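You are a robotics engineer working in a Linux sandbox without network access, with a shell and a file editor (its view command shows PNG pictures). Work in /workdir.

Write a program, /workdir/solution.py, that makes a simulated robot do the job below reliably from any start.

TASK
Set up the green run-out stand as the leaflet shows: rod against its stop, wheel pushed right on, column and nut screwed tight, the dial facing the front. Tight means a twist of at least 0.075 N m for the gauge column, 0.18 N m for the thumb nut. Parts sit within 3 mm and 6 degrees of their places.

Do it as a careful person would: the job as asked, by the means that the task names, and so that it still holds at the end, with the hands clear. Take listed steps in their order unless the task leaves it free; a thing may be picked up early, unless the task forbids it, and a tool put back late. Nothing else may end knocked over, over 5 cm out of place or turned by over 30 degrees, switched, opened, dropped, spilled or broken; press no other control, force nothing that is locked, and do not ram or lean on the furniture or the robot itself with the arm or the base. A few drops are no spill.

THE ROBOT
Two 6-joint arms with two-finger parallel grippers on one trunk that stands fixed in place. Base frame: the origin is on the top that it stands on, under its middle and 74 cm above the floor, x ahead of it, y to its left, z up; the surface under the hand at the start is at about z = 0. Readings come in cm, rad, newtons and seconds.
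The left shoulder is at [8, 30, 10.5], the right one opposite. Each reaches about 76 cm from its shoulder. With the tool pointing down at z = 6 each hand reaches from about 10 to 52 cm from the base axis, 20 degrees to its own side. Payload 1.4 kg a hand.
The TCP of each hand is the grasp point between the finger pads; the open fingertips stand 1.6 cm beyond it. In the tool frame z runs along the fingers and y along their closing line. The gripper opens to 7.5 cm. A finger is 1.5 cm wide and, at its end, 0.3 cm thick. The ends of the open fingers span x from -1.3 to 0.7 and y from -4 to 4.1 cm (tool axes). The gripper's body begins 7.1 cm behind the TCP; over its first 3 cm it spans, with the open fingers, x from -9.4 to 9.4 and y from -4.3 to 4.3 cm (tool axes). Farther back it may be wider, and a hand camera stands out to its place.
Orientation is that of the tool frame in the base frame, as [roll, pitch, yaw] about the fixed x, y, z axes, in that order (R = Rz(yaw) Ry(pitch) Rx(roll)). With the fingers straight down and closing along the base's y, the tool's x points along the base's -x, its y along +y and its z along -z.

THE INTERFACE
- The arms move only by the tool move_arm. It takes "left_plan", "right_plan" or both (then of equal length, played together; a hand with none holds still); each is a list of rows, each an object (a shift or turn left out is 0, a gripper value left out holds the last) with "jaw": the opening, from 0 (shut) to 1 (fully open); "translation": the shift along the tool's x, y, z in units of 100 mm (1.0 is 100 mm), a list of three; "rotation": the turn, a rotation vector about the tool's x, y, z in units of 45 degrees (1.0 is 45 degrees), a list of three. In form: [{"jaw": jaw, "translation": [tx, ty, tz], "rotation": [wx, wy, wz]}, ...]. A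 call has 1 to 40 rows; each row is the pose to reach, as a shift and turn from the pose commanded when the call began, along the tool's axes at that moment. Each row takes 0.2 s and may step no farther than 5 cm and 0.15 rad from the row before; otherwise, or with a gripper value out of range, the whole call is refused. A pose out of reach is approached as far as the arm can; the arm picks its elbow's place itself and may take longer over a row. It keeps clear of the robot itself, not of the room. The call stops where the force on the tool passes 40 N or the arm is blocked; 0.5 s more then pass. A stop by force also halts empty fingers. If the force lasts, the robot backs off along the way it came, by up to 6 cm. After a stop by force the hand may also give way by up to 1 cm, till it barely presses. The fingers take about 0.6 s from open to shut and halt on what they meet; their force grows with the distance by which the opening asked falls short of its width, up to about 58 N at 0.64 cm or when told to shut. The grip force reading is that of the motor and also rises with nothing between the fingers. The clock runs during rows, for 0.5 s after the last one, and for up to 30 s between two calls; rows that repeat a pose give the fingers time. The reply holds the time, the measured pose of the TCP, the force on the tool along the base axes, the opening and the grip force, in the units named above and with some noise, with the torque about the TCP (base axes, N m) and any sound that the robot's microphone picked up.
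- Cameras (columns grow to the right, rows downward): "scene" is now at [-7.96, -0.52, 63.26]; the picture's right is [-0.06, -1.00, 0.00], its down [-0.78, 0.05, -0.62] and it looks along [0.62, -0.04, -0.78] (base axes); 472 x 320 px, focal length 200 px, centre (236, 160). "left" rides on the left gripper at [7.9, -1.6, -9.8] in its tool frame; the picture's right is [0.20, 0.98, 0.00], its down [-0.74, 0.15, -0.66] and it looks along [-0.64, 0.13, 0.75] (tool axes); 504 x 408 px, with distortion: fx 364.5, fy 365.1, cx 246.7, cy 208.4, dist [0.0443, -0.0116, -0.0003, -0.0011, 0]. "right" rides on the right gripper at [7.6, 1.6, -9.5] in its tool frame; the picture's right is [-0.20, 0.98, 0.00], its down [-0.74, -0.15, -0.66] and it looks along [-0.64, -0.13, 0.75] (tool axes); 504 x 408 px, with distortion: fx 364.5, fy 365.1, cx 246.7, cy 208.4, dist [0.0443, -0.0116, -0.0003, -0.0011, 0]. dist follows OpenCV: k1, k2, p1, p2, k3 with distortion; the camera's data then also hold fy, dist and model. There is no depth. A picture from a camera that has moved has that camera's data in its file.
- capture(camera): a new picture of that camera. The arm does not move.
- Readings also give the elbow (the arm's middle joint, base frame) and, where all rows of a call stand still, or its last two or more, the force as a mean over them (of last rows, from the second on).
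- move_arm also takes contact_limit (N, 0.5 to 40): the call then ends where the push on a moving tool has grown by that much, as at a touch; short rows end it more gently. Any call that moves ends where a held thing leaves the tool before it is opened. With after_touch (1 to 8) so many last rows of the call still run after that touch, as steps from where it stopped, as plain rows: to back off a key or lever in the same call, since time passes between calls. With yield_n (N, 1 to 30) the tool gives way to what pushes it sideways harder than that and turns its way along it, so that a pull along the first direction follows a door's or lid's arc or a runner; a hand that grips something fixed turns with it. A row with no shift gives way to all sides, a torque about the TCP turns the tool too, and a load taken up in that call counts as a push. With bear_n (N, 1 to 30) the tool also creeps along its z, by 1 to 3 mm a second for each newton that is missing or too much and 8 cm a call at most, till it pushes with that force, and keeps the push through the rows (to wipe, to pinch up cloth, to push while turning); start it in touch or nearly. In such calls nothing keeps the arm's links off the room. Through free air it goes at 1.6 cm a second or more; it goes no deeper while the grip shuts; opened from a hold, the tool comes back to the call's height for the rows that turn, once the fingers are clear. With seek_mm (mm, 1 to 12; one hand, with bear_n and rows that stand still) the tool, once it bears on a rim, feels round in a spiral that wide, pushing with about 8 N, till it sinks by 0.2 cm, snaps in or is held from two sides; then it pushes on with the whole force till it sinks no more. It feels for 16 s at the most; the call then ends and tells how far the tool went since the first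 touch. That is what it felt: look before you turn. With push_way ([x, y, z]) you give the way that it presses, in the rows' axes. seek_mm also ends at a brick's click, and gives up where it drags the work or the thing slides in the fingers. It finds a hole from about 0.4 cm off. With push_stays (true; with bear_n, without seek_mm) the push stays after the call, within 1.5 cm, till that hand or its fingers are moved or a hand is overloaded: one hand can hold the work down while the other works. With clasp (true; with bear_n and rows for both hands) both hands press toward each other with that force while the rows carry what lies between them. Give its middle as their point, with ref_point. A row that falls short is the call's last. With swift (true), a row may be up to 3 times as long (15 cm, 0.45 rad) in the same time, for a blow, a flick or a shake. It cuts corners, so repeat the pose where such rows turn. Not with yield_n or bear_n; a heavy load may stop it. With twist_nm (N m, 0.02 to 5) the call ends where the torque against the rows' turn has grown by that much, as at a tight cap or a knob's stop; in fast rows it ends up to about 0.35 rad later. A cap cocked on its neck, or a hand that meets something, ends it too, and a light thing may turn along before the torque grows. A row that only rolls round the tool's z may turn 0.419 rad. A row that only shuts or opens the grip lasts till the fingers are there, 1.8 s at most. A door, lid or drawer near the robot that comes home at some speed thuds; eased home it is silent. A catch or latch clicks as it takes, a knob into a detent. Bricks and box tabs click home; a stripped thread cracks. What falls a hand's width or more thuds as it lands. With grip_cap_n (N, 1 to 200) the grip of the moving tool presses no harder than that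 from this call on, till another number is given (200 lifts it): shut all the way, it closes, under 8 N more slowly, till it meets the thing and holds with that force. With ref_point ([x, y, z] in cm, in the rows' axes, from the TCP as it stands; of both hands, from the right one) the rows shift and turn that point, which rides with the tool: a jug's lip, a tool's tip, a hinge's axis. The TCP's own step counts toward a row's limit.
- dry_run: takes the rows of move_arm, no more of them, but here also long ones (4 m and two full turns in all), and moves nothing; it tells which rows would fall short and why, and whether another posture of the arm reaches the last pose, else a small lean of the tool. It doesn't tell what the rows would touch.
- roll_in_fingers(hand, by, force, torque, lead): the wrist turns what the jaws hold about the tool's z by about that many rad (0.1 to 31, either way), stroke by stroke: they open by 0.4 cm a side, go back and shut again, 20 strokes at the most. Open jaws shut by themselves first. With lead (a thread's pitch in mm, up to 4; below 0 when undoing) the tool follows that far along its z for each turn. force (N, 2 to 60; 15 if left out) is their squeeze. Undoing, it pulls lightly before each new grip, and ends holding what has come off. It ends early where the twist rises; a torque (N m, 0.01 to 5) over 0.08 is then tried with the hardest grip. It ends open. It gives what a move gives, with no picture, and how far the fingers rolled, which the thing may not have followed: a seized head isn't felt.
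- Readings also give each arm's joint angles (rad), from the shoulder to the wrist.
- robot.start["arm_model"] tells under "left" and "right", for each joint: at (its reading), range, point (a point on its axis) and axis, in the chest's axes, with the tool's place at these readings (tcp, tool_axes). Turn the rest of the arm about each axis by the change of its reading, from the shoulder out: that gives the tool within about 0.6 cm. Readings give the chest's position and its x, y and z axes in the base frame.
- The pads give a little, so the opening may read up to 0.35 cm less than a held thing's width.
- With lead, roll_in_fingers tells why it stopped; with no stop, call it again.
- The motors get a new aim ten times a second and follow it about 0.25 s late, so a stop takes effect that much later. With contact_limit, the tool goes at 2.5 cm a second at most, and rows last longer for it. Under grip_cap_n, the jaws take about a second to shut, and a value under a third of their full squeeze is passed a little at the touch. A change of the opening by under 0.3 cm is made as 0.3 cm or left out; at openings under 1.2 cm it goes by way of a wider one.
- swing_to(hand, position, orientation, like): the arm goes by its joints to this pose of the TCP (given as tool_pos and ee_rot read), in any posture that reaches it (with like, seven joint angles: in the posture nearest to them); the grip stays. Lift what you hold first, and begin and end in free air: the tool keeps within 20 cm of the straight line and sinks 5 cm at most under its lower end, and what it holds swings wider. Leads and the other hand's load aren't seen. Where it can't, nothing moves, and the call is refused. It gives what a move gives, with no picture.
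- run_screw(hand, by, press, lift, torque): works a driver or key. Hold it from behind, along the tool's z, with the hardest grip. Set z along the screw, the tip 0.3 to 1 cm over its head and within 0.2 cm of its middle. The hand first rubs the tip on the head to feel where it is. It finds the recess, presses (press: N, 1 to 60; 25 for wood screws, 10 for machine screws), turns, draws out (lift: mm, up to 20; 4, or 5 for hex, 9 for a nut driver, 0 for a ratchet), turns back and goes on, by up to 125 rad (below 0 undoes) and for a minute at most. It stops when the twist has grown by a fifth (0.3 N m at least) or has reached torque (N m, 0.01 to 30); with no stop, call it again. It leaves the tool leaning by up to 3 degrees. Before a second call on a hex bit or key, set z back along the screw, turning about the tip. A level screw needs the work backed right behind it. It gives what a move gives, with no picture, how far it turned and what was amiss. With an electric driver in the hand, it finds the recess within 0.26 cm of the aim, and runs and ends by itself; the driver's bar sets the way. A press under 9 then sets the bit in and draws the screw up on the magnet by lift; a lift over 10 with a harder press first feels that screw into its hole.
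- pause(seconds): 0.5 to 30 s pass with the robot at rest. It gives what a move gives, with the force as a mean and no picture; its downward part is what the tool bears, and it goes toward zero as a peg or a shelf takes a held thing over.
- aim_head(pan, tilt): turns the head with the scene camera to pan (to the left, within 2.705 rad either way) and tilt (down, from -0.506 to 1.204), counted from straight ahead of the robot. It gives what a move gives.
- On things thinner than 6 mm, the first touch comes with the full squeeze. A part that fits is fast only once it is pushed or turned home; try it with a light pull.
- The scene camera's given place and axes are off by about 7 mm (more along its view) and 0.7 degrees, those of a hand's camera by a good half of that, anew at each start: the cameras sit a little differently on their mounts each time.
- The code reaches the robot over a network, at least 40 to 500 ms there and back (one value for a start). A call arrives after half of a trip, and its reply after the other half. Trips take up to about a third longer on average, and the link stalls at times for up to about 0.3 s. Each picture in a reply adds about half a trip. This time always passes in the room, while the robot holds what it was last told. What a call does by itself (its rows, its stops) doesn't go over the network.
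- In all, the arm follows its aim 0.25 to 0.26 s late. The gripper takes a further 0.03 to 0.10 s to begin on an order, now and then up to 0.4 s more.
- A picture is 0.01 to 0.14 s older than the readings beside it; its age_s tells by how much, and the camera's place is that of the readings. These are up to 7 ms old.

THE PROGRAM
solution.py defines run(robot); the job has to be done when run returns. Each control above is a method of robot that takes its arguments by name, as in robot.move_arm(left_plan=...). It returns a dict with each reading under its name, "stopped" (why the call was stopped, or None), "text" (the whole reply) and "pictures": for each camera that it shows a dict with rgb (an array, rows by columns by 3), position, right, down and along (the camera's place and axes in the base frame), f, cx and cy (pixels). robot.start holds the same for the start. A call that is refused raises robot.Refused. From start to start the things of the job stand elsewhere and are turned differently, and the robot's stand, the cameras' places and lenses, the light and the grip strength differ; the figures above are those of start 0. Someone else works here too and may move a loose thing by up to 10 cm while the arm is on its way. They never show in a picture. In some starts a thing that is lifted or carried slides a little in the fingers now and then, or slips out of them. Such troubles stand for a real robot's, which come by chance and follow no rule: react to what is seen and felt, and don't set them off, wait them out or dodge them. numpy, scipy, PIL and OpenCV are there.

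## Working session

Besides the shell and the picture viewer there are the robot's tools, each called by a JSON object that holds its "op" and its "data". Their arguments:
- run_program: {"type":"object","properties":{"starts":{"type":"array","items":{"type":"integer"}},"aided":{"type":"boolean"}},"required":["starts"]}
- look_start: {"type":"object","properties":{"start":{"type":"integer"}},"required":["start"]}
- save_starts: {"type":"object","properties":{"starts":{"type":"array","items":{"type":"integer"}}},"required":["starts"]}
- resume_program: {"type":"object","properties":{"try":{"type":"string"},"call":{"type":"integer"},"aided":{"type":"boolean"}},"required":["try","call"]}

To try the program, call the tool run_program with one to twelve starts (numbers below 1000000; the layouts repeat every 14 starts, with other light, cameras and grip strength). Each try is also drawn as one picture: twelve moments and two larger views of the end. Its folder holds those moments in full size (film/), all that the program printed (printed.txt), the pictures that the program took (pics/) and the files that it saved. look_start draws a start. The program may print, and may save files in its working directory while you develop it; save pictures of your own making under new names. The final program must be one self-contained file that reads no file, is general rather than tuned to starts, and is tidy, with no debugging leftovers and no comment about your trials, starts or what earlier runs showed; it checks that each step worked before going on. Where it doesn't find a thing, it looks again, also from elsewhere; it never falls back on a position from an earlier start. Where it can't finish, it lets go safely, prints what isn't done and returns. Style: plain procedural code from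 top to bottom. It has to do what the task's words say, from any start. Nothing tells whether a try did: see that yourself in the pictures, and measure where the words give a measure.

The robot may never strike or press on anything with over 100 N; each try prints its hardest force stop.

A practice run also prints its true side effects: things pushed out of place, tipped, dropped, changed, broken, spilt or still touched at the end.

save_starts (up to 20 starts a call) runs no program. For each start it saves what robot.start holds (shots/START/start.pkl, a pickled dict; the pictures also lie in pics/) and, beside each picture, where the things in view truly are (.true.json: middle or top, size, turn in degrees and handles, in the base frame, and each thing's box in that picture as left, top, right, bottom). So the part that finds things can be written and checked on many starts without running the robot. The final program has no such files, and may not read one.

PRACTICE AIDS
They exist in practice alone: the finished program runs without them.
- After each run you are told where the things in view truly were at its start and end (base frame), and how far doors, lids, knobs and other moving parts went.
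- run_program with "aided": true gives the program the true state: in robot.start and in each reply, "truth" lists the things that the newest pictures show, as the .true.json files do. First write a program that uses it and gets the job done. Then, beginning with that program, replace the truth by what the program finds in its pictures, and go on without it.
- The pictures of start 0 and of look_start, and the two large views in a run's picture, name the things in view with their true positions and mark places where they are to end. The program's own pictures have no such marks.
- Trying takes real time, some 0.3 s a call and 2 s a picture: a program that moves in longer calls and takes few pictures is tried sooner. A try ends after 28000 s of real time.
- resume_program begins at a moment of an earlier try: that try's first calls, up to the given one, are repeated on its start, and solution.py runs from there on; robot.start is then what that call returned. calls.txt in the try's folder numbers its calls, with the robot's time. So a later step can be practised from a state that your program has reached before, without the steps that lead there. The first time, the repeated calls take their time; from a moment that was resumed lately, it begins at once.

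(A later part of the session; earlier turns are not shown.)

View /workdir/tmp/a.png

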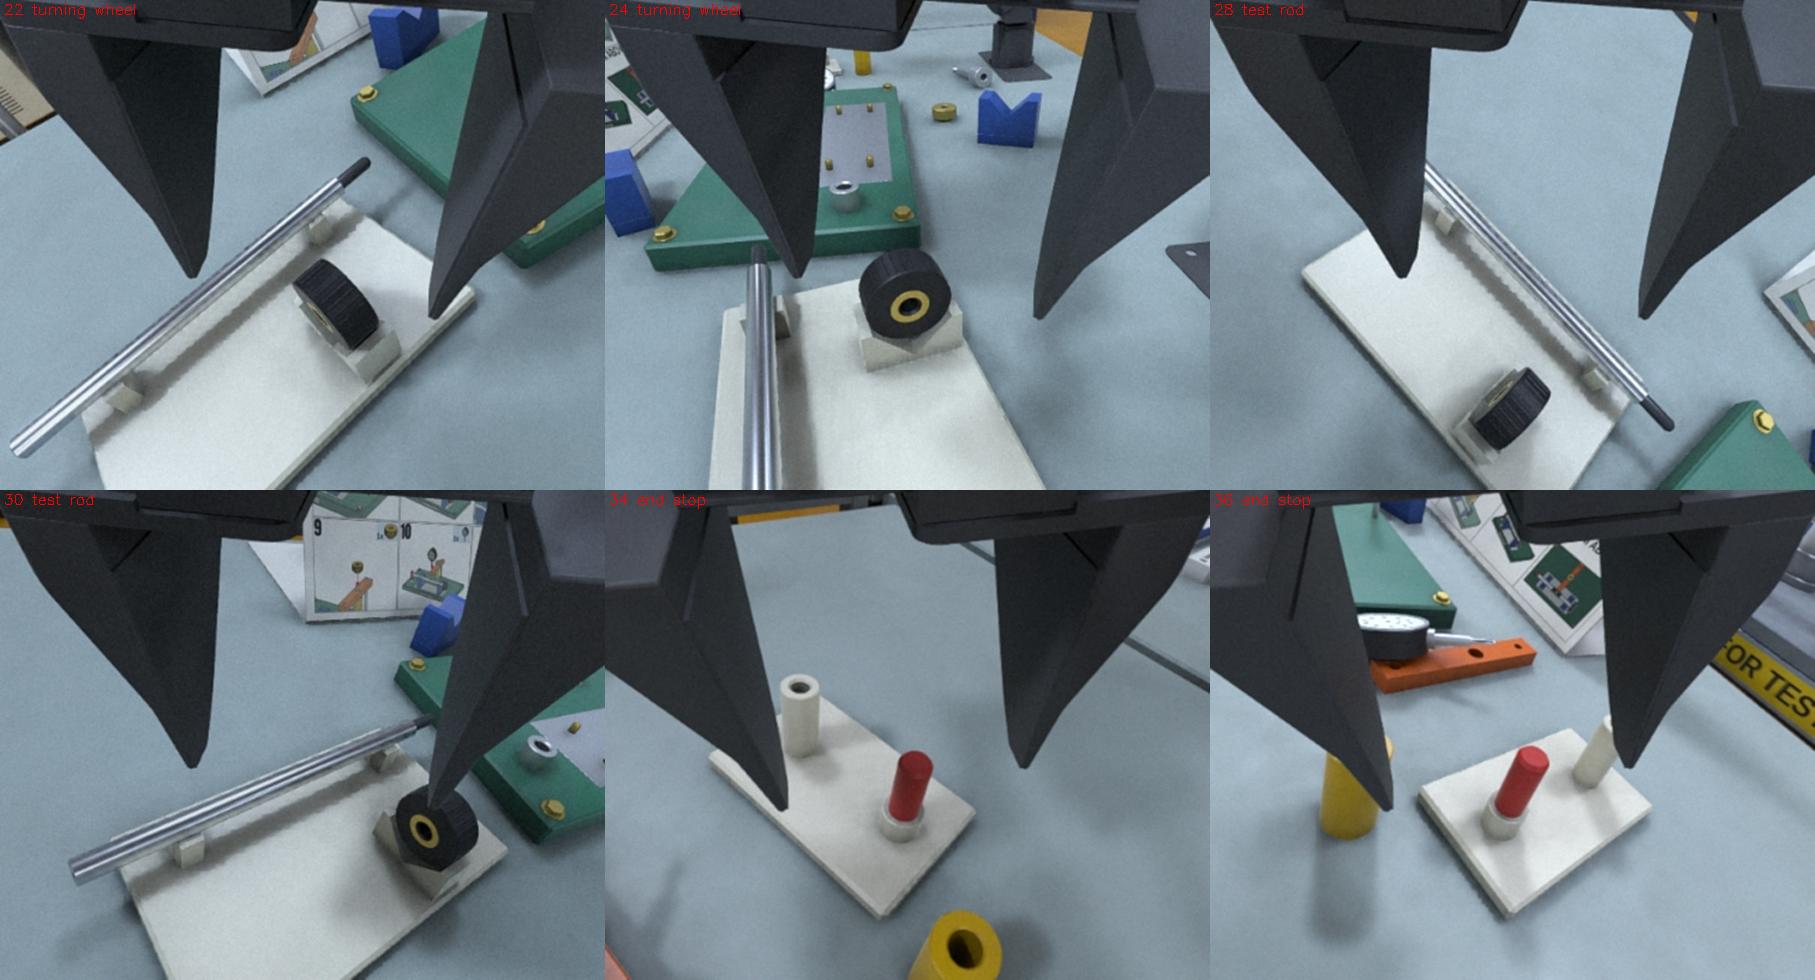

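```bash
cd /workdir && ls && wc -l src/*.py && cat src/s1_frames.py
```

```text
build.py
dev
pics
runs
shots
solution.py
src
start0
tmp
  159 src/s1_frames.py
  175 src/s2_shapes.py
   21 src/s3_parts.py
  167 src/s4_vision.py
  209 src/s5_motion.py
  210 src/s6_calibrate.py
    9 src/s9_main.py
  950 total
"""Set up the run-out stand as its leaflet shows.

The hand cameras find the stand, and the stand then serves as the target that
calibrates both arms. Every part is found by matching its edges, picked up, measured
in the hand, steered onto its seat under both cameras and checked there.

Lengths are in cm. Poses are 4 x 4 matrices in the stand's frame: the origin is on
the table under the middle of the steel plate, x runs to the back, y to the left.
"""
import cv2
import numpy as np
from scipy.spatial import ConvexHull
from scipy.spatial.transform import Rotation

cv2.setNumThreads(1)
X, Y, Z = np.eye(3)
SAME = np.eye(4)
SIDE = {"left": 1.0, "right": -1.0}
OTHER = {"left": "right", "right": "left"}
RANDOM = np.random.default_rng(0)


class Trouble(Exception):
    """A step did not go as planned."""


# ---------------------------------------------------------------- poses

def frame(axes=np.eye(3), place=(0, 0, 0)):
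    axes, place = np.asarray(axes, float), np.asarray(place, float)
    pose = np.zeros(np.broadcast_shapes(axes.shape[:-2], place.shape[:-1]) + (4, 4))
    pose[..., :3, :3], pose[..., :3, 3], pose[..., 3, 3] = axes, place, 1
    return pose


def at(x, y, z=0):
    return frame(place=np.stack(np.broadcast_arrays(x, y, z), -1))


def turn(axis, angle):
    """The turn about a unit axis, for one angle or many."""
    angle = np.asarray(angle, float)[..., None, None]
    x, y, z = axis
    cross = np.array([[0, -z, y], [z, 0, -x], [-y, x, 0]])
    return frame(np.eye(3) + np.sin(angle) * cross + (1 - np.cos(angle)) * (cross @ cross))


def inv(pose):
    axes = np.swapaxes(pose[..., :3, :3], -1, -2)
    return frame(axes, -(axes @ pose[..., :3, 3:])[..., 0])


def apply(pose, points):
    points = np.asarray(points, float)
    place = pose[..., None, :3, 3] if pose.ndim > 2 and points.ndim > 1 else pose[..., :3, 3]
    return points @ np.swapaxes(pose[..., :3, :3], -1, -2) + place


def twist(step):
    """The pose that shifts by step[:3] and turns by the rotation vector step[3:]."""
    step = np.asarray(step, float)
    return frame(Rotation.from_rotvec(step[..., 3:6]).as_matrix(), step[..., :3])


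def untwist(pose):
    return np.concatenate([pose[..., :3, 3], Rotation.from_matrix(pose[..., :3, :3]).as_rotvec()], -1)


def length(vectors):
    return np.linalg.norm(vectors, axis=-1)


def unit(vectors):
    return vectors / np.maximum(length(vectors), 1e-12)[..., None]


def grid(*axes):
    return np.stack(np.meshgrid(*axes, indexing="ij"), -1).reshape(-1, len(axes))


def around(count):
    return np.arange(count) * 2 * np.pi / count


def between(start, end, count):
    """Poses on the straight way from start to end, the end included."""
    share = np.arange(1, count + 1)[:, None] / count
    return start @ twist(share * untwist(inv(start) @ end))


# ---------------------------------------------------------------- the arms' joints

LOW = np.array([-2.583, -1.536, 0.39, -1.536, 0.035, -2.059])
HIGH = np.array([3.019, 2.059, 3.054, 1.536, 3.107, 2.059])
UPPER_ARM, FOREARM, WRIST, TOOL = 26.4, (-6, 0, 24.5), 7.4, (4.4, 0, 16.63)
DOWN = frame(np.diag([-1.0, 1, -1]))

ARM = {}  # for each hand: its calibration, its last readings and what it holds


def chain(hand, q):
    """The frames of the links and of the tool, seen from the arm's foot."""
    side = SIDE[hand]
    links = [at(0, 0, 10.5) @ turn(Z, -side * q[..., 0])]
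    for offset, axis, angle in (((2, 0, 0), Y, q[..., 1]), ((0, 0, UPPER_ARM), Y, q[..., 2]),
                                (FOREARM, Y, q[..., 3]), ((0, 0, WRIST), X, side * (np.pi / 2 - q[..., 4])),
                                ((0, 0, 0), Z, -side * q[..., 5])):
        links.append(links[-1] @ at(*offset) @ turn(axis, angle))
    return links + [links[-1] @ at(*TOOL)]


def solve(hand, pose):
    """The joint angles for a tool pose seen from the arm's foot; a straight elbow if it is too far."""
    side = SIDE[hand]
    wrist = pose[..., :3, 3] - pose[..., :3, :3] @ np.array(TOOL) - (0, 0, 10.5)
    swing = np.arctan2(wrist[..., 1], wrist[..., 0])
    local = turn(Z, -swing) @ pose
    pitch = np.arctan2(local[..., 0, 2], local[..., 2, 2]) % (2 * np.pi)
    lean = -np.arcsin(np.clip(local[..., 1, 2], -1, 1))
    rest = turn(X, -lean) @ turn(Y, -pitch) @ local
    out = length(wrist[..., :2]) - 2 - WRIST * np.sin(pitch)
    up = wrist[..., 2] - WRIST * np.cos(pitch)
    first, second = UPPER_ARM, length(FOREARM)
    bend = np.arccos(np.clip((out ** 2 + up ** 2 - first ** 2 - second ** 2) / (2 * first * second), -1, 1))
    shoulder = np.arctan2(out, up) - np.arctan2(second * np.sin(bend), first + second * np.cos(bend))
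    elbow = bend + np.arctan2(-FOREARM[0], FOREARM[2])
    return np.stack([-side * swing, shoulder, elbow, pitch - shoulder - elbow, np.pi / 2 - side * lean,
                     -side * np.arctan2(rest[..., 1, 0], rest[..., 0, 0])], -1)


def foot(hand):
    return at(6, 30 * SIDE[hand])


def tool_at(hand, q):
    """Where the tool truly is when the joints read q."""
    arm = ARM[hand]
    return arm["foot"] @ chain(hand, q + arm["offset"])[-1] @ arm["tip"]


def joints_for(hand, pose):
    """What the joints read when the tool truly is at a pose."""
    arm = ARM[hand]
    return solve(hand, inv(arm["foot"]) @ pose @ inv(arm["tip"])) - arm["offset"]


def leeway(hand, q):
    """How far the joints are from the nearest limit, as read and in truth, and the wrist from over the foot."""
    offset = ARM[hand]["offset"]
    shoulder, elbow, pitch = np.moveaxis(np.cumsum(q[..., 1:4], -1), -1, 0)
    out = 2 + UPPER_ARM * np.sin(shoulder) + FOREARM[2] * np.sin(elbow) + FOREARM[0] * np.cos(elbow) + WRIST * np.sin(pitch)
    limits = np.minimum(q + np.minimum(offset, 0) - LOW, HIGH - q - np.maximum(offset, 0)).min(-1)
    return np.minimum(limits, (out - 9) / 40)


def tool(hand):
    return tool_at(hand, ARM[hand]["q"])
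```

```bash
cd /workdir && cat src/s2_shapes.py src/s3_parts.py
```

```text
# ---------------------------------------------------------------- shapes
# A shape holds points on its edges with their directions, cones whose outlines
# depend on the viewpoint, and convex solids that hide things and are in the way.

def shape(points=(), directions=(), faces=np.zeros(6), cones=(), solids=(), pose=SAME):
    points = apply(pose, np.reshape(points, (-1, 3)))
    planes, bounds = [], []
    for corners in (apply(pose, solid) for solid in solids):
        sides = ConvexHull(corners).equations
        sides = sides[np.unique(sides.round(4) + 0, axis=0, return_index=True)[1]]
        planes.append(np.resize(sides, (20, 4)))
        middle = (corners.min(0) + corners.max(0)) / 2
        bounds.append([*middle, length(corners - middle).max()])
    cones = [[*apply(pose, z0 * Z), *apply(pose, z1 * Z), r0, r1] for r0, z0, r1, z1 in cones]
    return {"points": points, "directions": np.reshape(directions, (-1, 3)) @ pose[:3, :3].T,
            "faces": np.tile(faces, (len(points), 1)), "cones": np.reshape(cones, (-1, 8)),
            "planes": np.reshape(planes, (-1, 20, 4)), "bounds": np.reshape(bounds, (-1, 4))}


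def join(*shapes):
    return {key: np.concatenate([each[key] for each in shapes]) for key in shapes[0]}


def solids(form, pose=SAME):
    """The solids of a shape that stands at a pose."""
    return {"planes": form["planes"] @ inv(pose),
            "bounds": np.c_[apply(pose, form["bounds"][:, :3]), form["bounds"][:, 3]]}


def line(start, end, step=0.3, faces=np.zeros(6)):
    """A straight edge. Given the normals of its two faces, it counts only as an outline."""
    way = np.subtract(end, start)
    count = max(1, int(round(length(way), 1) / step + 0.01))
    return shape(start + np.outer((np.arange(count) + 0.5) / count, way), np.tile(unit(way), (count, 1)), faces)


def circle(radius, z, count):
    return apply(turn(Z, around(count)), (radius, 0, z))


def ring(radius, z, pose=SAME):
    count = int(np.clip(round(radius, 1) * 20 + 0.1, 12, 48))
    return shape(circle(radius, z, count), np.cross(Z, circle(1, 0, count)), pose=pose)


def lathe(profile, pose=SAME, smooth=()):
    """A turned body from (radius, z) pairs; those listed as smooth show no ring."""
    cones = [(*a, *b) for a, b in zip(profile, profile[1:]) if abs(a[1] - b[1]) > 1e-6]
    bodies = [np.r_[circle(0.98 * r0, z0, 16), circle(0.98 * r1, z1, 16)] for r0, z0, r1, z1 in cones]
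    rings = [ring(radius, z, pose) for i, (radius, z) in enumerate(profile) if i not in smooth]
    return join(shape(cones=cones, solids=bodies, pose=pose), *rings)


def prism(outline, z0, z1, pose=SAME, step=0.3, pieces=(slice(None),)):
    """An outline drawn out along z; pieces name the corners of its convex parts."""
    low, high = (apply(pose, [(*corner, z) for corner in outline]) for z in (z0, z1))
    pairs = [*zip(low, np.roll(low, 1, 0)), *zip(high, np.roll(high, 1, 0)), *zip(low, high)]
    return join(shape(solids=[np.r_[low[i], high[i]] for i in pieces]), *[line(a, b, step) for a, b in pairs])


def box(x0, x1, y0, y1, z0, z1, pose=SAME, step=0.3):
    return prism([(x0, y0), (x1, y0), (x1, y1), (x0, y1)], z0, z1, pose, step)


def slab(x, half_x, half_y, height, chamfer):
    """A plate on the table with chamfered edges."""
    edges, corners = [], []
    for out, far, wide in ((X, half_x, half_y), (-X, half_x, half_y), (Y, half_y, half_x), (-Y, half_y, half_x)):
        along = np.cross(Z, out) * (wide - chamfer)
        for reach, z, faces in ((far - chamfer, height, np.r_[Z, out + Z]), (far, height - chamfer, np.r_[out + Z, out]),
                                (far, chamfer, np.r_[out, out - Z])):
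            middle = x * X + reach * out + z * Z
            edges.append(line(middle - along, middle + along, 0.6, faces))
            corners += [middle - along, middle + along]
    return join(shape(solids=[corners]), *edges)


def edges(form, eye):
    """Edge points and directions of a shape seen from eye (in the shape's frame), outlines included."""
    points, directions = [form["points"]], [form["directions"]]
    for cone in form["cones"]:
        low, high, (r0, r1) = cone[:3], cone[3:6], cone[6:]
        height, axis = length(high - low), unit(high - low)
        level = (eye - low) @ axis
        out = eye - low - level * axis
        near = np.clip((r0 + (r1 - r0) * level / height) / max(length(out), 1e-6), -1, 1)
        count = max(1, int(round(height, 1) / 0.25 + 0.01))
        for side in (1, -1):
            radial = near * unit(out) + side * np.sqrt(1 - near ** 2) * np.cross(axis, unit(out))
            start, end = low + r0 * radial, high + r1 * radial
            points.append(start + np.outer((np.arange(count) + 0.5) / count, end - start))
            directions.append(np.tile(unit(end - start), (count, 1)))
    return np.concatenate(points), np.concatenate(directions)


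def hidden(bodies, eye, points, slack=0.1):
    """Which points lie behind more than a sliver of any solid."""
    ways, far = unit(points - eye), length(points - eye)
    centres, radii = bodies["bounds"][:, :3] - eye, bodies["bounds"][:, 3]
    along = ways @ centres.T
    ray, body = np.nonzero(((centres ** 2).sum(1) - along ** 2 < radii ** 2) & (along - radii < far[:, None]))
    outside = (bodies["planes"] @ np.r_[eye, 1])[body]
    rate = np.einsum("nkj,nj->nk", bodies["planes"][body, :, :3], ways[ray])
    cross = -outside / np.where(np.abs(rate) < 1e-7, 1e-7, rate)
    enter = np.where(rate <= -1e-7, cross, 0).max(1, initial=0)
    leave = np.where(rate > -1e-7, cross, 1e9).min(1, initial=1e9)
    result = np.zeros(len(points), bool)
    result[ray[np.minimum(leave, far[ray]) - enter > slack]] = True
    return result


def gaps(bodies, points, radii, most=3.0):
    """For each ball, the distance to the nearest solid, counted up to most."""
    flat, sizes = points.reshape(-1, 3), np.broadcast_to(radii, points.shape[:-1]).ravel()
    result, squares = np.full(len(flat), most), (flat ** 2).sum(1)
    low, high = flat.min(0) - sizes.max() - most, flat.max(0) + sizes.max() + most
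    for planes, (*centre, radius) in zip(bodies["planes"], bodies["bounds"]):
        if length(np.clip(centre, low, high) - centre) < radius:
            near = np.nonzero(squares - 2 * flat @ centre + np.dot(centre, centre) < (sizes + radius + most) ** 2)[0]
            distance = (planes[:, :3] @ flat[near].T + planes[:, 3:]).max(0) - sizes[near]
            result[near] = np.minimum(result[near], distance)
    return result.reshape(points.shape[:-1])


# ---------------------------------------------------------------- the robot's body

OPEN, NARROW = 7.5, 0.6
# Sections of a finger: z, from x, to x, thickness.
FINGER = np.array([(1.6, -0.45, 0.59, 0.28), (0.16, -1.75, 0.6, 0.53), (-1.2, -2.97, 0.61, 0.76),
                   (-4.7, -6.1, 0.65, 2.2), (-7.1, -9.4, 0.95, 2.3)])
FINGER_SOLID = shape(solids=[[(x, y, z) for z, x0, x1, thick in FINGER[i:i + 2] for x in (x0 - 0.1, x1 + 0.05)
                              for y in (-0.03, thick + 0.08)] for i in range(4)])
MIRROR = frame(np.diag([1.0, -1, 1]))
BALL_SIDES = unit(ConvexHull([np.roll((0, a, b * 1.618), k) for a in (1, -1) for b in (1, -1)
                              for k in range(3)]).equations[:, :3])
# Balls (x, y, z, radius) in the frames of the links; the last ones, in the left tool's frame.
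LINK_BALLS = {0: [(0, 0, -6.5, 5.2), (1, 0, -1, 5.2)],
              1: [(0, 0, z, 4.3) for z in (5, 10.5, 16, 21.5)],
              2: [(0, 0, 0, 5.2)] + [(-6, 0, z, 3.8) for z in (2, 7, 12, 16.5, 21, 24.5)],
              3: [(-2, 0, 3.7, 3.8), (-3, 0, 7.4, 3.8), (1, 0, 7.4, 3.8)],
              6: [(-4.4, 0, -12.5, 3.5), (0.5, 0, -11.5, 1.6), (3, -0.6, -12, 1.4), (5.5, -1.2, -12, 1.4)]
              + [(x, y, -9, 2.1) for x in (-7.5, -4.4, -1.2) for y in (-3.9, -1.3, 1.3, 3.9)]
              + [(x, y, z, 1.55) for x, z in ((9.4, -10), (7.8, -11.4)) for y in (-2.8, -0.7)]}
SHOULDER_BALLS, CAMERA_BALLS = 6, 4


def finger_balls(opening):
    balls = []
    for z in (1.45, 0.95, 0.35, -0.35, -1.2, -2.1, -3.1, -4.2, -5.4, -6.6):
        x0, x1, thick = (np.interp(-z, -FINGER[:, 0], FINGER[:, i]) for i in (1, 2, 3))
        count = int((x1 - x0 - thick) / max(0.55, 0.75 * thick)) + 2
        balls += [(x, side * (opening + thick) / 2, z, thick / 2) for side in (1, -1)
                  for x in np.linspace(x0 + thick / 2, x1 - thick / 2, count)]
    return np.array(balls)


def arm_balls(hand, q):
    """Centres and radii of the balls that make up an arm, without its fingers."""
    arm = ARM[hand]
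    links = [arm["foot"] @ link for link in chain(hand, q + arm["offset"])]
    links[6] = links[6] @ arm["tip"] @ (SAME if hand == "left" else MIRROR)
    centres = [apply(links[i], np.array(balls)[:, :3]) for i, balls in LINK_BALLS.items()]
    return np.concatenate(centres, -2), np.concatenate([np.array(balls)[:, 3] for balls in LINK_BALLS.values()])


def ball_solids(centres, radii):
    offsets = -centres @ BALL_SIDES.T - radii[:, None]
    return {"planes": np.dstack([np.broadcast_to(BALL_SIDES, (len(radii), 20, 3)), offsets]),
            "bounds": np.c_[centres, 1.26 * radii]}


def finger_solids(pose, opening):
    return join(*[solids(FINGER_SOLID, pose @ flip @ at(0, opening / 2)) for flip in (SAME, MIRROR)])


# ---------------------------------------------------------------- the things

PLATE = 2.2
DOWEL = [(0.29, PLATE), (0.29, PLATE + 0.8), (0.17, PLATE + 0.92)]
STAND_OUTLINE = join(slab(4, 9, 16.5, PLATE, 0.2),
                     *[line((3.4 * a, 10 * b, PLATE), (3.4 * b, -10 * a, PLATE), 0.4) for a in (1, -1) for b in (1, -1)])
STAND = join(STAND_OUTLINE,
             *[lathe(DOWEL, at(x, y), (1,)) for x in (-1.7, 1.7) for y in (-7, 7)],
             lathe([(1.02, PLATE), (1.02, PLATE + 1.53)], at(0, 13.35), (0,)),
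             lathe([(0.36, PLATE), (0.36, PLATE + 1.12), (0.26, PLATE + 1.22)], at(7, 0), (1,)),
             lathe([(0.29, PLATE), (0.29, PLATE + 8.9), (0.17, PLATE + 9.1)], at(11.6, 0), (1,)),
             *[join(ring(0.73, 2.25, at(x, y)), shape(solids=[np.r_[circle(0.6, PLATE, 6), circle(0.6, 2.8, 6)]], pose=at(x, y)))
               for x in (-3.9, 11.9) for y in (-15.4, 15.4)])
MAST = lathe([(5.8, 0), (5.8, 5), (4.2, 9), (4.2, 60)])
ARM_PLATE = box(-4.5, 4.5, -10.5, 10.5, 0, 1.2)
BEHIND_STAND = box(16, 45, -45, 45, 0, 28)  # kept clear until the leaflet has been found

KIND = {"stand": {"form": STAND}, "leaflet": {"form": BEHIND_STAND}}
WHERE = {}  # the last known pose of every thing
```

```bash
cd /workdir && cat src/s4_vision.py
```

```text
# ---------------------------------------------------------------- pictures

RECENT = []  # the few shots whose filtered images are kept


def filtered(shot, key):
    """A shot's colour gradients (in units of its grain), edge directions or hue, saturation and value."""
    images = shot["images"]
    if not images:
        RECENT.append(images)
        if len(RECENT) > 5:
            RECENT.pop(0).clear()
    if key not in images:
        if key == "gradient":
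            smooth = cv2.GaussianBlur(shot["rgb"].astype(np.float32), (0, 0), 0.7)
            gx, gy = cv2.Scharr(smooth, -1, 1, 0, scale=1 / 32), cv2.Scharr(smooth, -1, 0, 1, scale=1 / 32)
            grain = max(float(np.median(length(gx[::4, ::4]))), 0.6)
            images[key] = gx / grain, gy / grain
        elif key == "hsv":
            smooth = cv2.GaussianBlur(shot["rgb"].astype(np.float32) / 255, (0, 0), 0.9)
            images[key] = cv2.split(cv2.cvtColor(smooth, cv2.COLOR_RGB2HSV))
        elif key == 0:
            gx, gy = filtered(shot, "gradient")
            xx, yy, xy = (np.einsum("ijk,ijk->ij", a, b) for a, b in ((gx, gx), (gy, gy), (gx, gy)))
            images[key] = np.dstack([xx - yy, 2 * xy]) / (xx + yy + 16)[..., None]
        else:
            images[key] = cv2.GaussianBlur(filtered(shot, 0), (0, 0), key)
    return images[key]


HUES = {"green": (125, 180, 0.27), "blue": (208, 255, 0.48), "red": (335, 8, 0.45), "orange": (8, 33, 0.45),
        "yellow": (34, 64, 0.4)}


def coloured(shot, colour):
    """An image that is 1 where the shot has that colour."""
    hue, saturation, value = filtered(shot, "hsv")
    low, high, least = HUES[colour]
    return (((hue - low) % 360 < (high - low) % 360) & (saturation > least) & (value > 0.08)).astype(np.float32)


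def project(shot, points):
    """Pixels of points given in the camera's frame."""
    depth = np.maximum(points[..., 2], 0.5)
    x, y = points[..., 0] / depth, points[..., 1] / depth
    k1, k2, p1, p2 = shot["dist"][:4]
    r2 = np.minimum(x * x + y * y, 2)
    radial = 1 + r2 * (k1 + k2 * r2)
    return np.stack([shot["f"] * (x * radial + 2 * p1 * x * y + p2 * (r2 + 2 * x * x)) + shot["cx"],
                     shot["fy"] * (y * radial + p1 * (r2 + 2 * y * y) + 2 * p2 * x * y) + shot["cy"]], -1)


def framed(shot, points):
    """Whether points given in the camera's frame fall inside the picture."""
    pixels = project(shot, points)
    return (points[..., 2] > 2) & (pixels > 3).all(-1) & (pixels < np.array(shot["rgb"].shape[1::-1]) - 4).all(-1)


def sample(image, pixels):
    pixels = pixels.astype(np.float32)
    return cv2.remap(image, pixels[..., 0], pixels[..., 1], cv2.INTER_LINEAR, borderMode=cv2.BORDER_REPLICATE)


def furniture(without=()):
    """The solids of everything known but the arms."""
    feet = [ARM[hand]["foot"] for hand in SIDE]
    middle = (feet[0] @ at(-6, -30) + feet[1] @ at(-6, 30)) / 2
    return join(solids(MAST, at(*middle[:2, 3])), *[solids(ARM_PLATE, pose) for pose in feet],
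                *[solids(KIND[name]["form"], pose) for name, pose in WHERE.items() if name not in without])


def screens(shot, without=()):
    """The solids that may hide things in a shot."""
    bodies = [furniture(without)]
    for hand, (q, opening) in shot["arms"].items():
        centres, radii = arm_balls(hand, q)
        pose = tool_at(hand, q)
        if hand == shot["hand"]:
            exact = shot["camera"] @ inv(ARM[hand]["mount"])
            centres, radii = apply(exact @ inv(pose), centres[:-CAMERA_BALLS]), radii[:-CAMERA_BALLS]
            pose = exact
        bodies += [ball_solids(centres, radii), finger_solids(pose, opening)]
    return join(*bodies)


def in_sight(shot, points, bodies):
    """Whether a shot shows these points of the room."""
    seen = framed(shot, apply(inv(shot["camera"]), points))
    seen[seen] = ~hidden(bodies, shot["camera"][:3, 3], points[seen])
    return seen


def outline(shot, form, pose, bodies=None):
    """The edge points that show of a shape at a pose in the camera's frame, their pixels and normals."""
    eye = inv(pose)[:3, 3]
    points, directions = edges(form, eye)
    local = apply(pose, points)
    pixels = project(shot, local)
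    along = project(shot, apply(pose, points + 0.01 * directions)) - pixels
    seen = framed(shot, local) & (length(along) > 0.002 * shot["f"] / np.maximum(local[:, 2], 1))
    ways = form["points"] - eye
    seen[:len(ways)] &= (ways * form["faces"][:, :3]).sum(1) * (ways * form["faces"][:, 3:]).sum(1) <= 0
    seen[seen] = ~hidden(form, eye, points[seen])
    if bodies is not None:
        seen[seen] = ~hidden(bodies, shot["camera"][:3, 3], apply(shot["camera"], local[seen]))
    return points[seen], pixels[seen], unit(along[seen])[:, ::-1] * (-1, 1)


def nearest_edges(shot, pixels, normals, reach):
    """How far along its normal the likeliest edge lies from each pixel, and how strong it is."""
    steps = np.arange(-reach - 1, reach + 1.1, 0.5)
    across = pixels[:, None] + steps[:, None] * normals[:, None]
    along = (normals[:, ::-1] * (1, -1))[:, None]
    gx, gy = (sum(sample(image, across + k * along) for k in (-1.5, 0, 1.5)) / 3 for image in filtered(shot, "gradient"))
    nx, ny = normals[:, None, :1], normals[:, None, 1:]
    power = np.maximum(length(gx * nx + gy * ny) - length(gx * ny - gy * nx), 0)
    inner = power[:, 1:-1]
    score = ((inner >= power[:, :-2]) & (inner > power[:, 2:]) & (inner > 2)) * np.sqrt(inner)
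    score = score * np.exp(-(steps[1:-1] / reach) ** 2)
    row, best = np.arange(len(pixels)), score.argmax(1)
    before, peak, after = (power[row, best + k] for k in range(3))
    offset = steps[best + 1] + 0.25 * (before - after) / np.minimum(before - 2 * peak + after, -1e-6)
    return offset, np.where(score[row, best] > 0, peak, 0)


def fit(terms, spread, reaches, x=None):
    """Adjust x, expected within spread of zero, till shapes lie on the edges of shots.

    A term is (shot, shape, function from x to the shape's pose in the camera, solids in the way).
    Gives x, its information matrix and, for each term, the edge points that fit and that should show.
    """
    prior = np.diag(1 / np.square(spread))
    x = np.zeros(len(prior)) if x is None else x
    for reach in reaches:
        rows, misses, trust, counts = [np.zeros((0, len(x)))], [[]], [[]], []
        for shot, form, place, bodies in terms:
            points, pixels, normals = outline(shot, form, place(x), bodies)
            counts.append(len(points))
            if len(points):
                offset, strength = nearest_edges(shot, pixels, normals, reach)
                moved = project(shot, apply(np.array([place(x + step) for step in 1e-4 * np.eye(len(x))]), points))
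                rows.append(((moved - pixels) * normals).sum(2).T / 1e-4)
                misses.append(np.where(strength > 0, -offset, 99))
                trust.append(np.minimum(strength / 8, 1))
        rows, misses, trust = (np.concatenate(each) for each in (rows, misses, trust))
        step = 0 * x
        for share in (2, 3, 4, 4, 5):
            weight = trust / (1 + ((misses + rows @ step) / max(reach / share, 0.5)) ** 2) ** 2 / max(reach / 3, 1) ** 2
            information = rows.T @ (rows * weight[:, None])
            step = -np.linalg.solve(information + prior, rows.T @ (weight * misses) + prior @ x)
        x = x + step
    good = [each.sum() for each in np.split(np.abs(misses + rows @ step) < 1, np.cumsum(counts)[:-1])]
    return x, information, np.array(good), np.array(counts)


def agreement(shot, form, pose, shifts, bodies=None, blur=0):
    """How well a shape's edges match a shot, for a pose in the camera's frame under many small shifts."""
    points, _, normals = outline(shot, form, pose, bodies)
    count = len(points)
    if count < 8:
        return np.zeros(len(shifts)), 0
    points, normals = points[::count // 90 + 1], normals[::count // 90 + 1]
    found = sample(filtered(shot, blur), project(shot, (apply(pose, points) + shifts[:, None]).astype(np.float32)))
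    wanted = np.c_[normals[:, 0] ** 2 - normals[:, 1] ** 2, 2 * normals[:, 0] * normals[:, 1]]
    return found.reshape(len(shifts), -1) @ wanted.ravel() / len(points), count
```

```bash
cd /workdir && cat src/s5_motion.py
```

```text
# ---------------------------------------------------------------- moving and looking

LINK = {}  # the robot


def read_pose(reply, hand):
    return frame(Rotation.from_euler("xyz", reply[hand + "_ee_rot"]).as_matrix(), reply[hand + "_tool_pos"])


def read_camera(picture):
    axes = np.array([picture["right"], picture["down"], picture["along"]]).T
    return frame(Rotation.from_matrix(axes).as_matrix(), picture["position"])


def take_in(reply):
    for hand, arm in ARM.items():
        arm.update(q=solve(hand, inv(foot(hand)) @ read_pose(reply, hand)), opening=reply[hand + "_grip_width"],
                   force=np.array(reply[hand + "_ft_force"]), torque=np.array(reply[hand + "_torque"]))
        if arm["holds"]:
            WHERE[arm["holds"]] = tool(hand) @ arm["grip"]


def snap(hand):
    """A new shot from a hand's camera, taken at rest."""
    for _ in range(3):
        before = tool(hand)
        picture = LINK["robot"].capture(camera=hand)["pictures"][hand]
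        ARM[hand]["q"] = solve(hand, inv(foot(hand)) @ read_camera(picture) @ inv(ARM[hand]["given mount"]))
        drift = untwist(inv(before) @ tool(hand))
        DEV.say(" drift", drift) if length(drift[:3]) + 15 * length(drift[3:]) > 0.08 else 0  #dev
        if length(drift[:3]) + 15 * length(drift[3:]) < 0.15:
            break
    shot = {key: picture[key] for key in ("rgb", "f", "cx", "cy")}
    shot.update(fy=picture.get("fy", picture["f"]), dist=picture.get("dist", np.zeros(5)), hand=hand, images={},
                arms={name: (arm["q"], arm["opening"]) for name, arm in ARM.items()},
                camera=tool(hand) @ ARM[hand]["mount"])
    DEV.shot(shot)  #dev
    return shot


def drive(hand, path, jaw=None, pressing=False, **options):
    """Play joint angles as rows. Unless pressing, the next move starts from where the arm has got to."""
    arm = ARM[hand]
    for first in range(0, len(path), 40):
        part = np.array(path[first:first + 40])
        steps = untwist(inv(chain(hand, arm["aim"])[-1]) @ chain(hand, part)[-1])
        rows = [{"translation": (step[:3] / 10).tolist(), "rotation": (step[3:] / (np.pi / 4)).tolist()} for step in steps]
        if jaw is not None:
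            rows = [dict(row, jaw=float(np.clip(jaw / OPEN, 0, 1))) for row in rows]
        reply = LINK["robot"].move_arm(**{hand + "_plan": rows}, **options)
        take_in(reply)
        DEV.moved(hand, part, reply)  #dev
        arm["aim"] = part[-1]
        if reply["stopped"] or "out of reach" in reply["text"]:
            arm["aim"] = arm["q"]
            return reply
    if not pressing:
        arm["aim"] = arm["q"]
    return reply


def glide(hand, pose, step=1.5, rest=1, **options):
    """Move the tool in a straight line."""
    start = tool_at(hand, ARM[hand]["aim"])
    way = untwist(inv(start) @ pose)
    path = list(joints_for(hand, between(start, pose, int(max(length(way[:3]) / step, length(way[3:]) / 0.1)) + 1)))
    return drive(hand, path + path[-1:] * rest, **options)


def settle(hand, pose, within=0.03, **options):
    """Move the tool to a pose in free air and take out what the soft joints leave."""
    for _ in range(4):
        reply = glide(hand, pose, **options)
        miss = untwist(inv(pose) @ tool(hand))
        if reply["stopped"] or (length(miss[:3]) < within and length(miss[3:]) < within / 6):
            break
    return reply


def set_jaw(hand, opening, **options):
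    return drive(hand, [ARM[hand]["aim"]] * 4, jaw=opening, pressing=True, **options)


def clearance(hand, q, opening, bodies, load=np.zeros((0, 3)), shun=True):
    """The room left round an arm at joint angles q, with points of a load in the tool's frame.

    With shun, the other arm counts as it stands now.
    """
    q = np.atleast_2d(q)
    centres, radii = arm_balls(hand, q)
    small = np.r_[finger_balls(opening), np.c_[load, np.zeros(len(load))]]
    points = np.concatenate([centres[:, SHOULDER_BALLS:], apply(tool_at(hand, q), small[:, :3])], 1)
    sizes = np.r_[radii[SHOULDER_BALLS:] + 0.5, small[:, 3]]
    room = np.minimum(gaps(bodies, points, sizes), points[..., 2] - sizes).min(1)
    own = length(points[:, len(LINK_BALLS[2]):, None] - centres[:, None, :SHOULDER_BALLS])
    room = np.minimum(room, (own - sizes[len(LINK_BALLS[2]):, None] - radii[:SHOULDER_BALLS]).min((1, 2)))
    other = OTHER[hand]
    centres, radii = arm_balls(other, ARM[other]["q"])
    if shun:
        fingers = finger_balls(ARM[other]["opening"])[::3]
        centres, radii = np.r_[centres, apply(tool(other), fingers[:, :3])], np.r_[radii, fingers[:, 3] + 0.4]
    else:
        centres, radii = centres[:2], radii[:2]
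    apart = np.sqrt(np.maximum((points ** 2).sum(2)[..., None] - 2 * points @ centres.T + (centres ** 2).sum(1), 0))
    return np.minimum(room, (apart - sizes[:, None] - radii - 2).min((1, 2)))


def load_of(hand):
    name = ARM[hand]["holds"]
    return apply(ARM[hand]["grip"], KIND[name]["hull"]) if name else np.zeros((0, 3))


def joint_path(hand, stops, step):
    """Joint angles through some stops, so close that the tool moves by less than step between them."""
    path = []
    for start, end in zip(stops, stops[1:]):
        poses = chain(hand, np.linspace(start, end, 9))[-1]
        moves = untwist(inv(poses[:-1]) @ poses[1:])
        count = int(max(8 * length(moves[:, :3]).max(), 240 * length(moves[:, 3:]).max(), 30 * abs(end - start).max()) / step) + 1
        path += list(np.linspace(start, end, count + 1)[1:])


def route(hand, goal):
    """Stops on a free way to some joint angles; it keeps high, as loose things may have been moved."""
    arm = ARM[hand]
    start, opening, load, bodies = arm["q"], arm["opening"], load_of(hand), furniture((arm["holds"],))
    ends = clearance(hand, [start, goal], opening, bodies, load)
    lowest = np.r_[load, [(0, 0, 1.6), (-9.4, 0, -6.5), (10, 0, -8.5)]]

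    def cost(stops):
        path = np.concatenate([np.linspace(a, b, 7) for a, b in zip(stops, stops[1:])])
        poses = tool_at(hand, path)
        low = np.maximum(11.5 - apply(poses, lowest)[..., 2].min(1), 0)
        return (length(np.diff(path, axis=0)) + 0.02 * length(np.diff(poses[:, :2, 3], axis=0)) * low[1:]).sum()

    def is_free(stops):
        path = joint_path(hand, stops, 2.0)
        away = np.minimum(*[length(path - end) * 5 + min(room, 1) - 0.15 for end, room in zip((start, goal), ends)])
        return (leeway(hand, path).min() > min(leeway(hand, start), 0) - 0.01
                and (clearance(hand, path, opening, bodies, load) > np.minimum(away, 1.5)).all())

    def raised(q):
        lifts = [(0, -a, -b, 0, 0, 0) for a, b in ((0.15, 0), (0.3, 0), (0.1, 0.25), (0.3, 0.3))]
        return [[]] + [[np.clip(q + lift, LOW + 0.1, HIGH - 0.1)] for lift in lifts]

    ways = [[start, *a, *b, goal] for a in raised(start) for b in raised(goal)]
    for attempt in range(4):
        for stops in sorted(ways, key=cost):
            if is_free(stops):
                return stops
        ways = []
        for _ in range(30):
            share = np.sort(RANDOM.uniform(0, 1, (1 + attempt, 1)), 0)
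            via = start + share * (goal - start) + RANDOM.normal((0, -0.3, -0.1, 0, 0, 0), 0.35, (1 + attempt, 6))
            ways.append([start, *raised(start)[RANDOM.integers(3)], *np.clip(via, LOW + 0.12, HIGH - 0.12),
                         *raised(goal)[RANDOM.integers(3)], goal])
    return None


def travel(hand, goal, jaw=None):
    """Take an arm to some joint angles by a free way; whether there was one."""
    stops = route(hand, goal)
    if stops is None:
        DEV.say("no route", hand, goal)  #dev
        return False
    path = list(joint_path(hand, [ARM[hand]["aim"]] + stops[1:], 3.2 if ARM[hand]["holds"] else 4.0))
    before = ([ARM[hand]["aim"]] + path)[-2]
    reply = drive(hand, path[:-1] + [before + share * (goal - before) for share in (0.6, 0.9, 1, 1)], jaw=jaw)
    if reply["stopped"]:
        raise Trouble(f"the {hand} arm was stopped on its way: {reply['stopped']}")
    return True


def park(hand):
    """Draw an arm back to its own side, high above the table."""
    for swing in (0.0, -0.4, 0.4, -0.8):
        goal = np.array([swing, -0.35, 1.45, 1.3, np.pi / 2, 0])
        if length(goal - ARM[hand]["q"]) < 0.1 or (
                clearance(hand, goal, ARM[hand]["opening"], furniture((ARM[hand]["holds"],)), load_of(hand))[0] > 2
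                and travel(hand, goal)):
            return


def viewpoints(hand, targets, near, far, steep, lowest, opening=NARROW, most=60):
    """Random joint angles, in reach and clear of things, from which the camera faces one of some targets.

    The target shows just past the fingertips, under a slope whose sine is at least steep.
    """
    count, targets = 6000, np.atleast_2d(targets)
    targets = targets[RANDOM.integers(len(targets), size=count)]
    way = targets - ARM[hand]["foot"][:3, 3]
    swing, lean, pitch, spin = RANDOM.uniform((-0.8, -0.8, -0.7, -2), (0.8, 0.8, 0.9, 2), (count, 4)).T
    poses = turn(Z, np.arctan2(way[:, 1], way[:, 0]) + swing) @ turn(X, lean) @ turn(Y, -pitch) @ DOWN @ turn(Z, spin)
    spot = apply(ARM[hand]["mount"], RANDOM.uniform(near, far, (count, 1)) * unit(np.array([0, -0.27, 1])))
    poses[:, :3, 3] = targets - (poses[:, :3, :3] @ spot[..., None])[..., 0]
    slope = unit((poses @ ARM[hand]["mount"])[:, :3, 3] - targets)[:, 2]
    q = joints_for(hand, poses[(slope > steep) & (poses[:, 2, 3] > lowest)])
    q = q[leeway(hand, q) > 0.06][:2 * most]
    return q[clearance(hand, q, opening, furniture()) > 2][:most] if len(q) else q


def pretend(hand, q, shot, opening=None):
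    """What a shot like this one would cover if it were taken at other joint angles."""
    arms = {name: (arm["q"], arm["opening"]) for name, arm in ARM.items()}
    arms[hand] = q, ARM[hand]["opening"] if opening is None else opening
    return dict(shot, hand=hand, arms=arms, camera=tool_at(hand, q) @ ARM[hand]["mount"])
```

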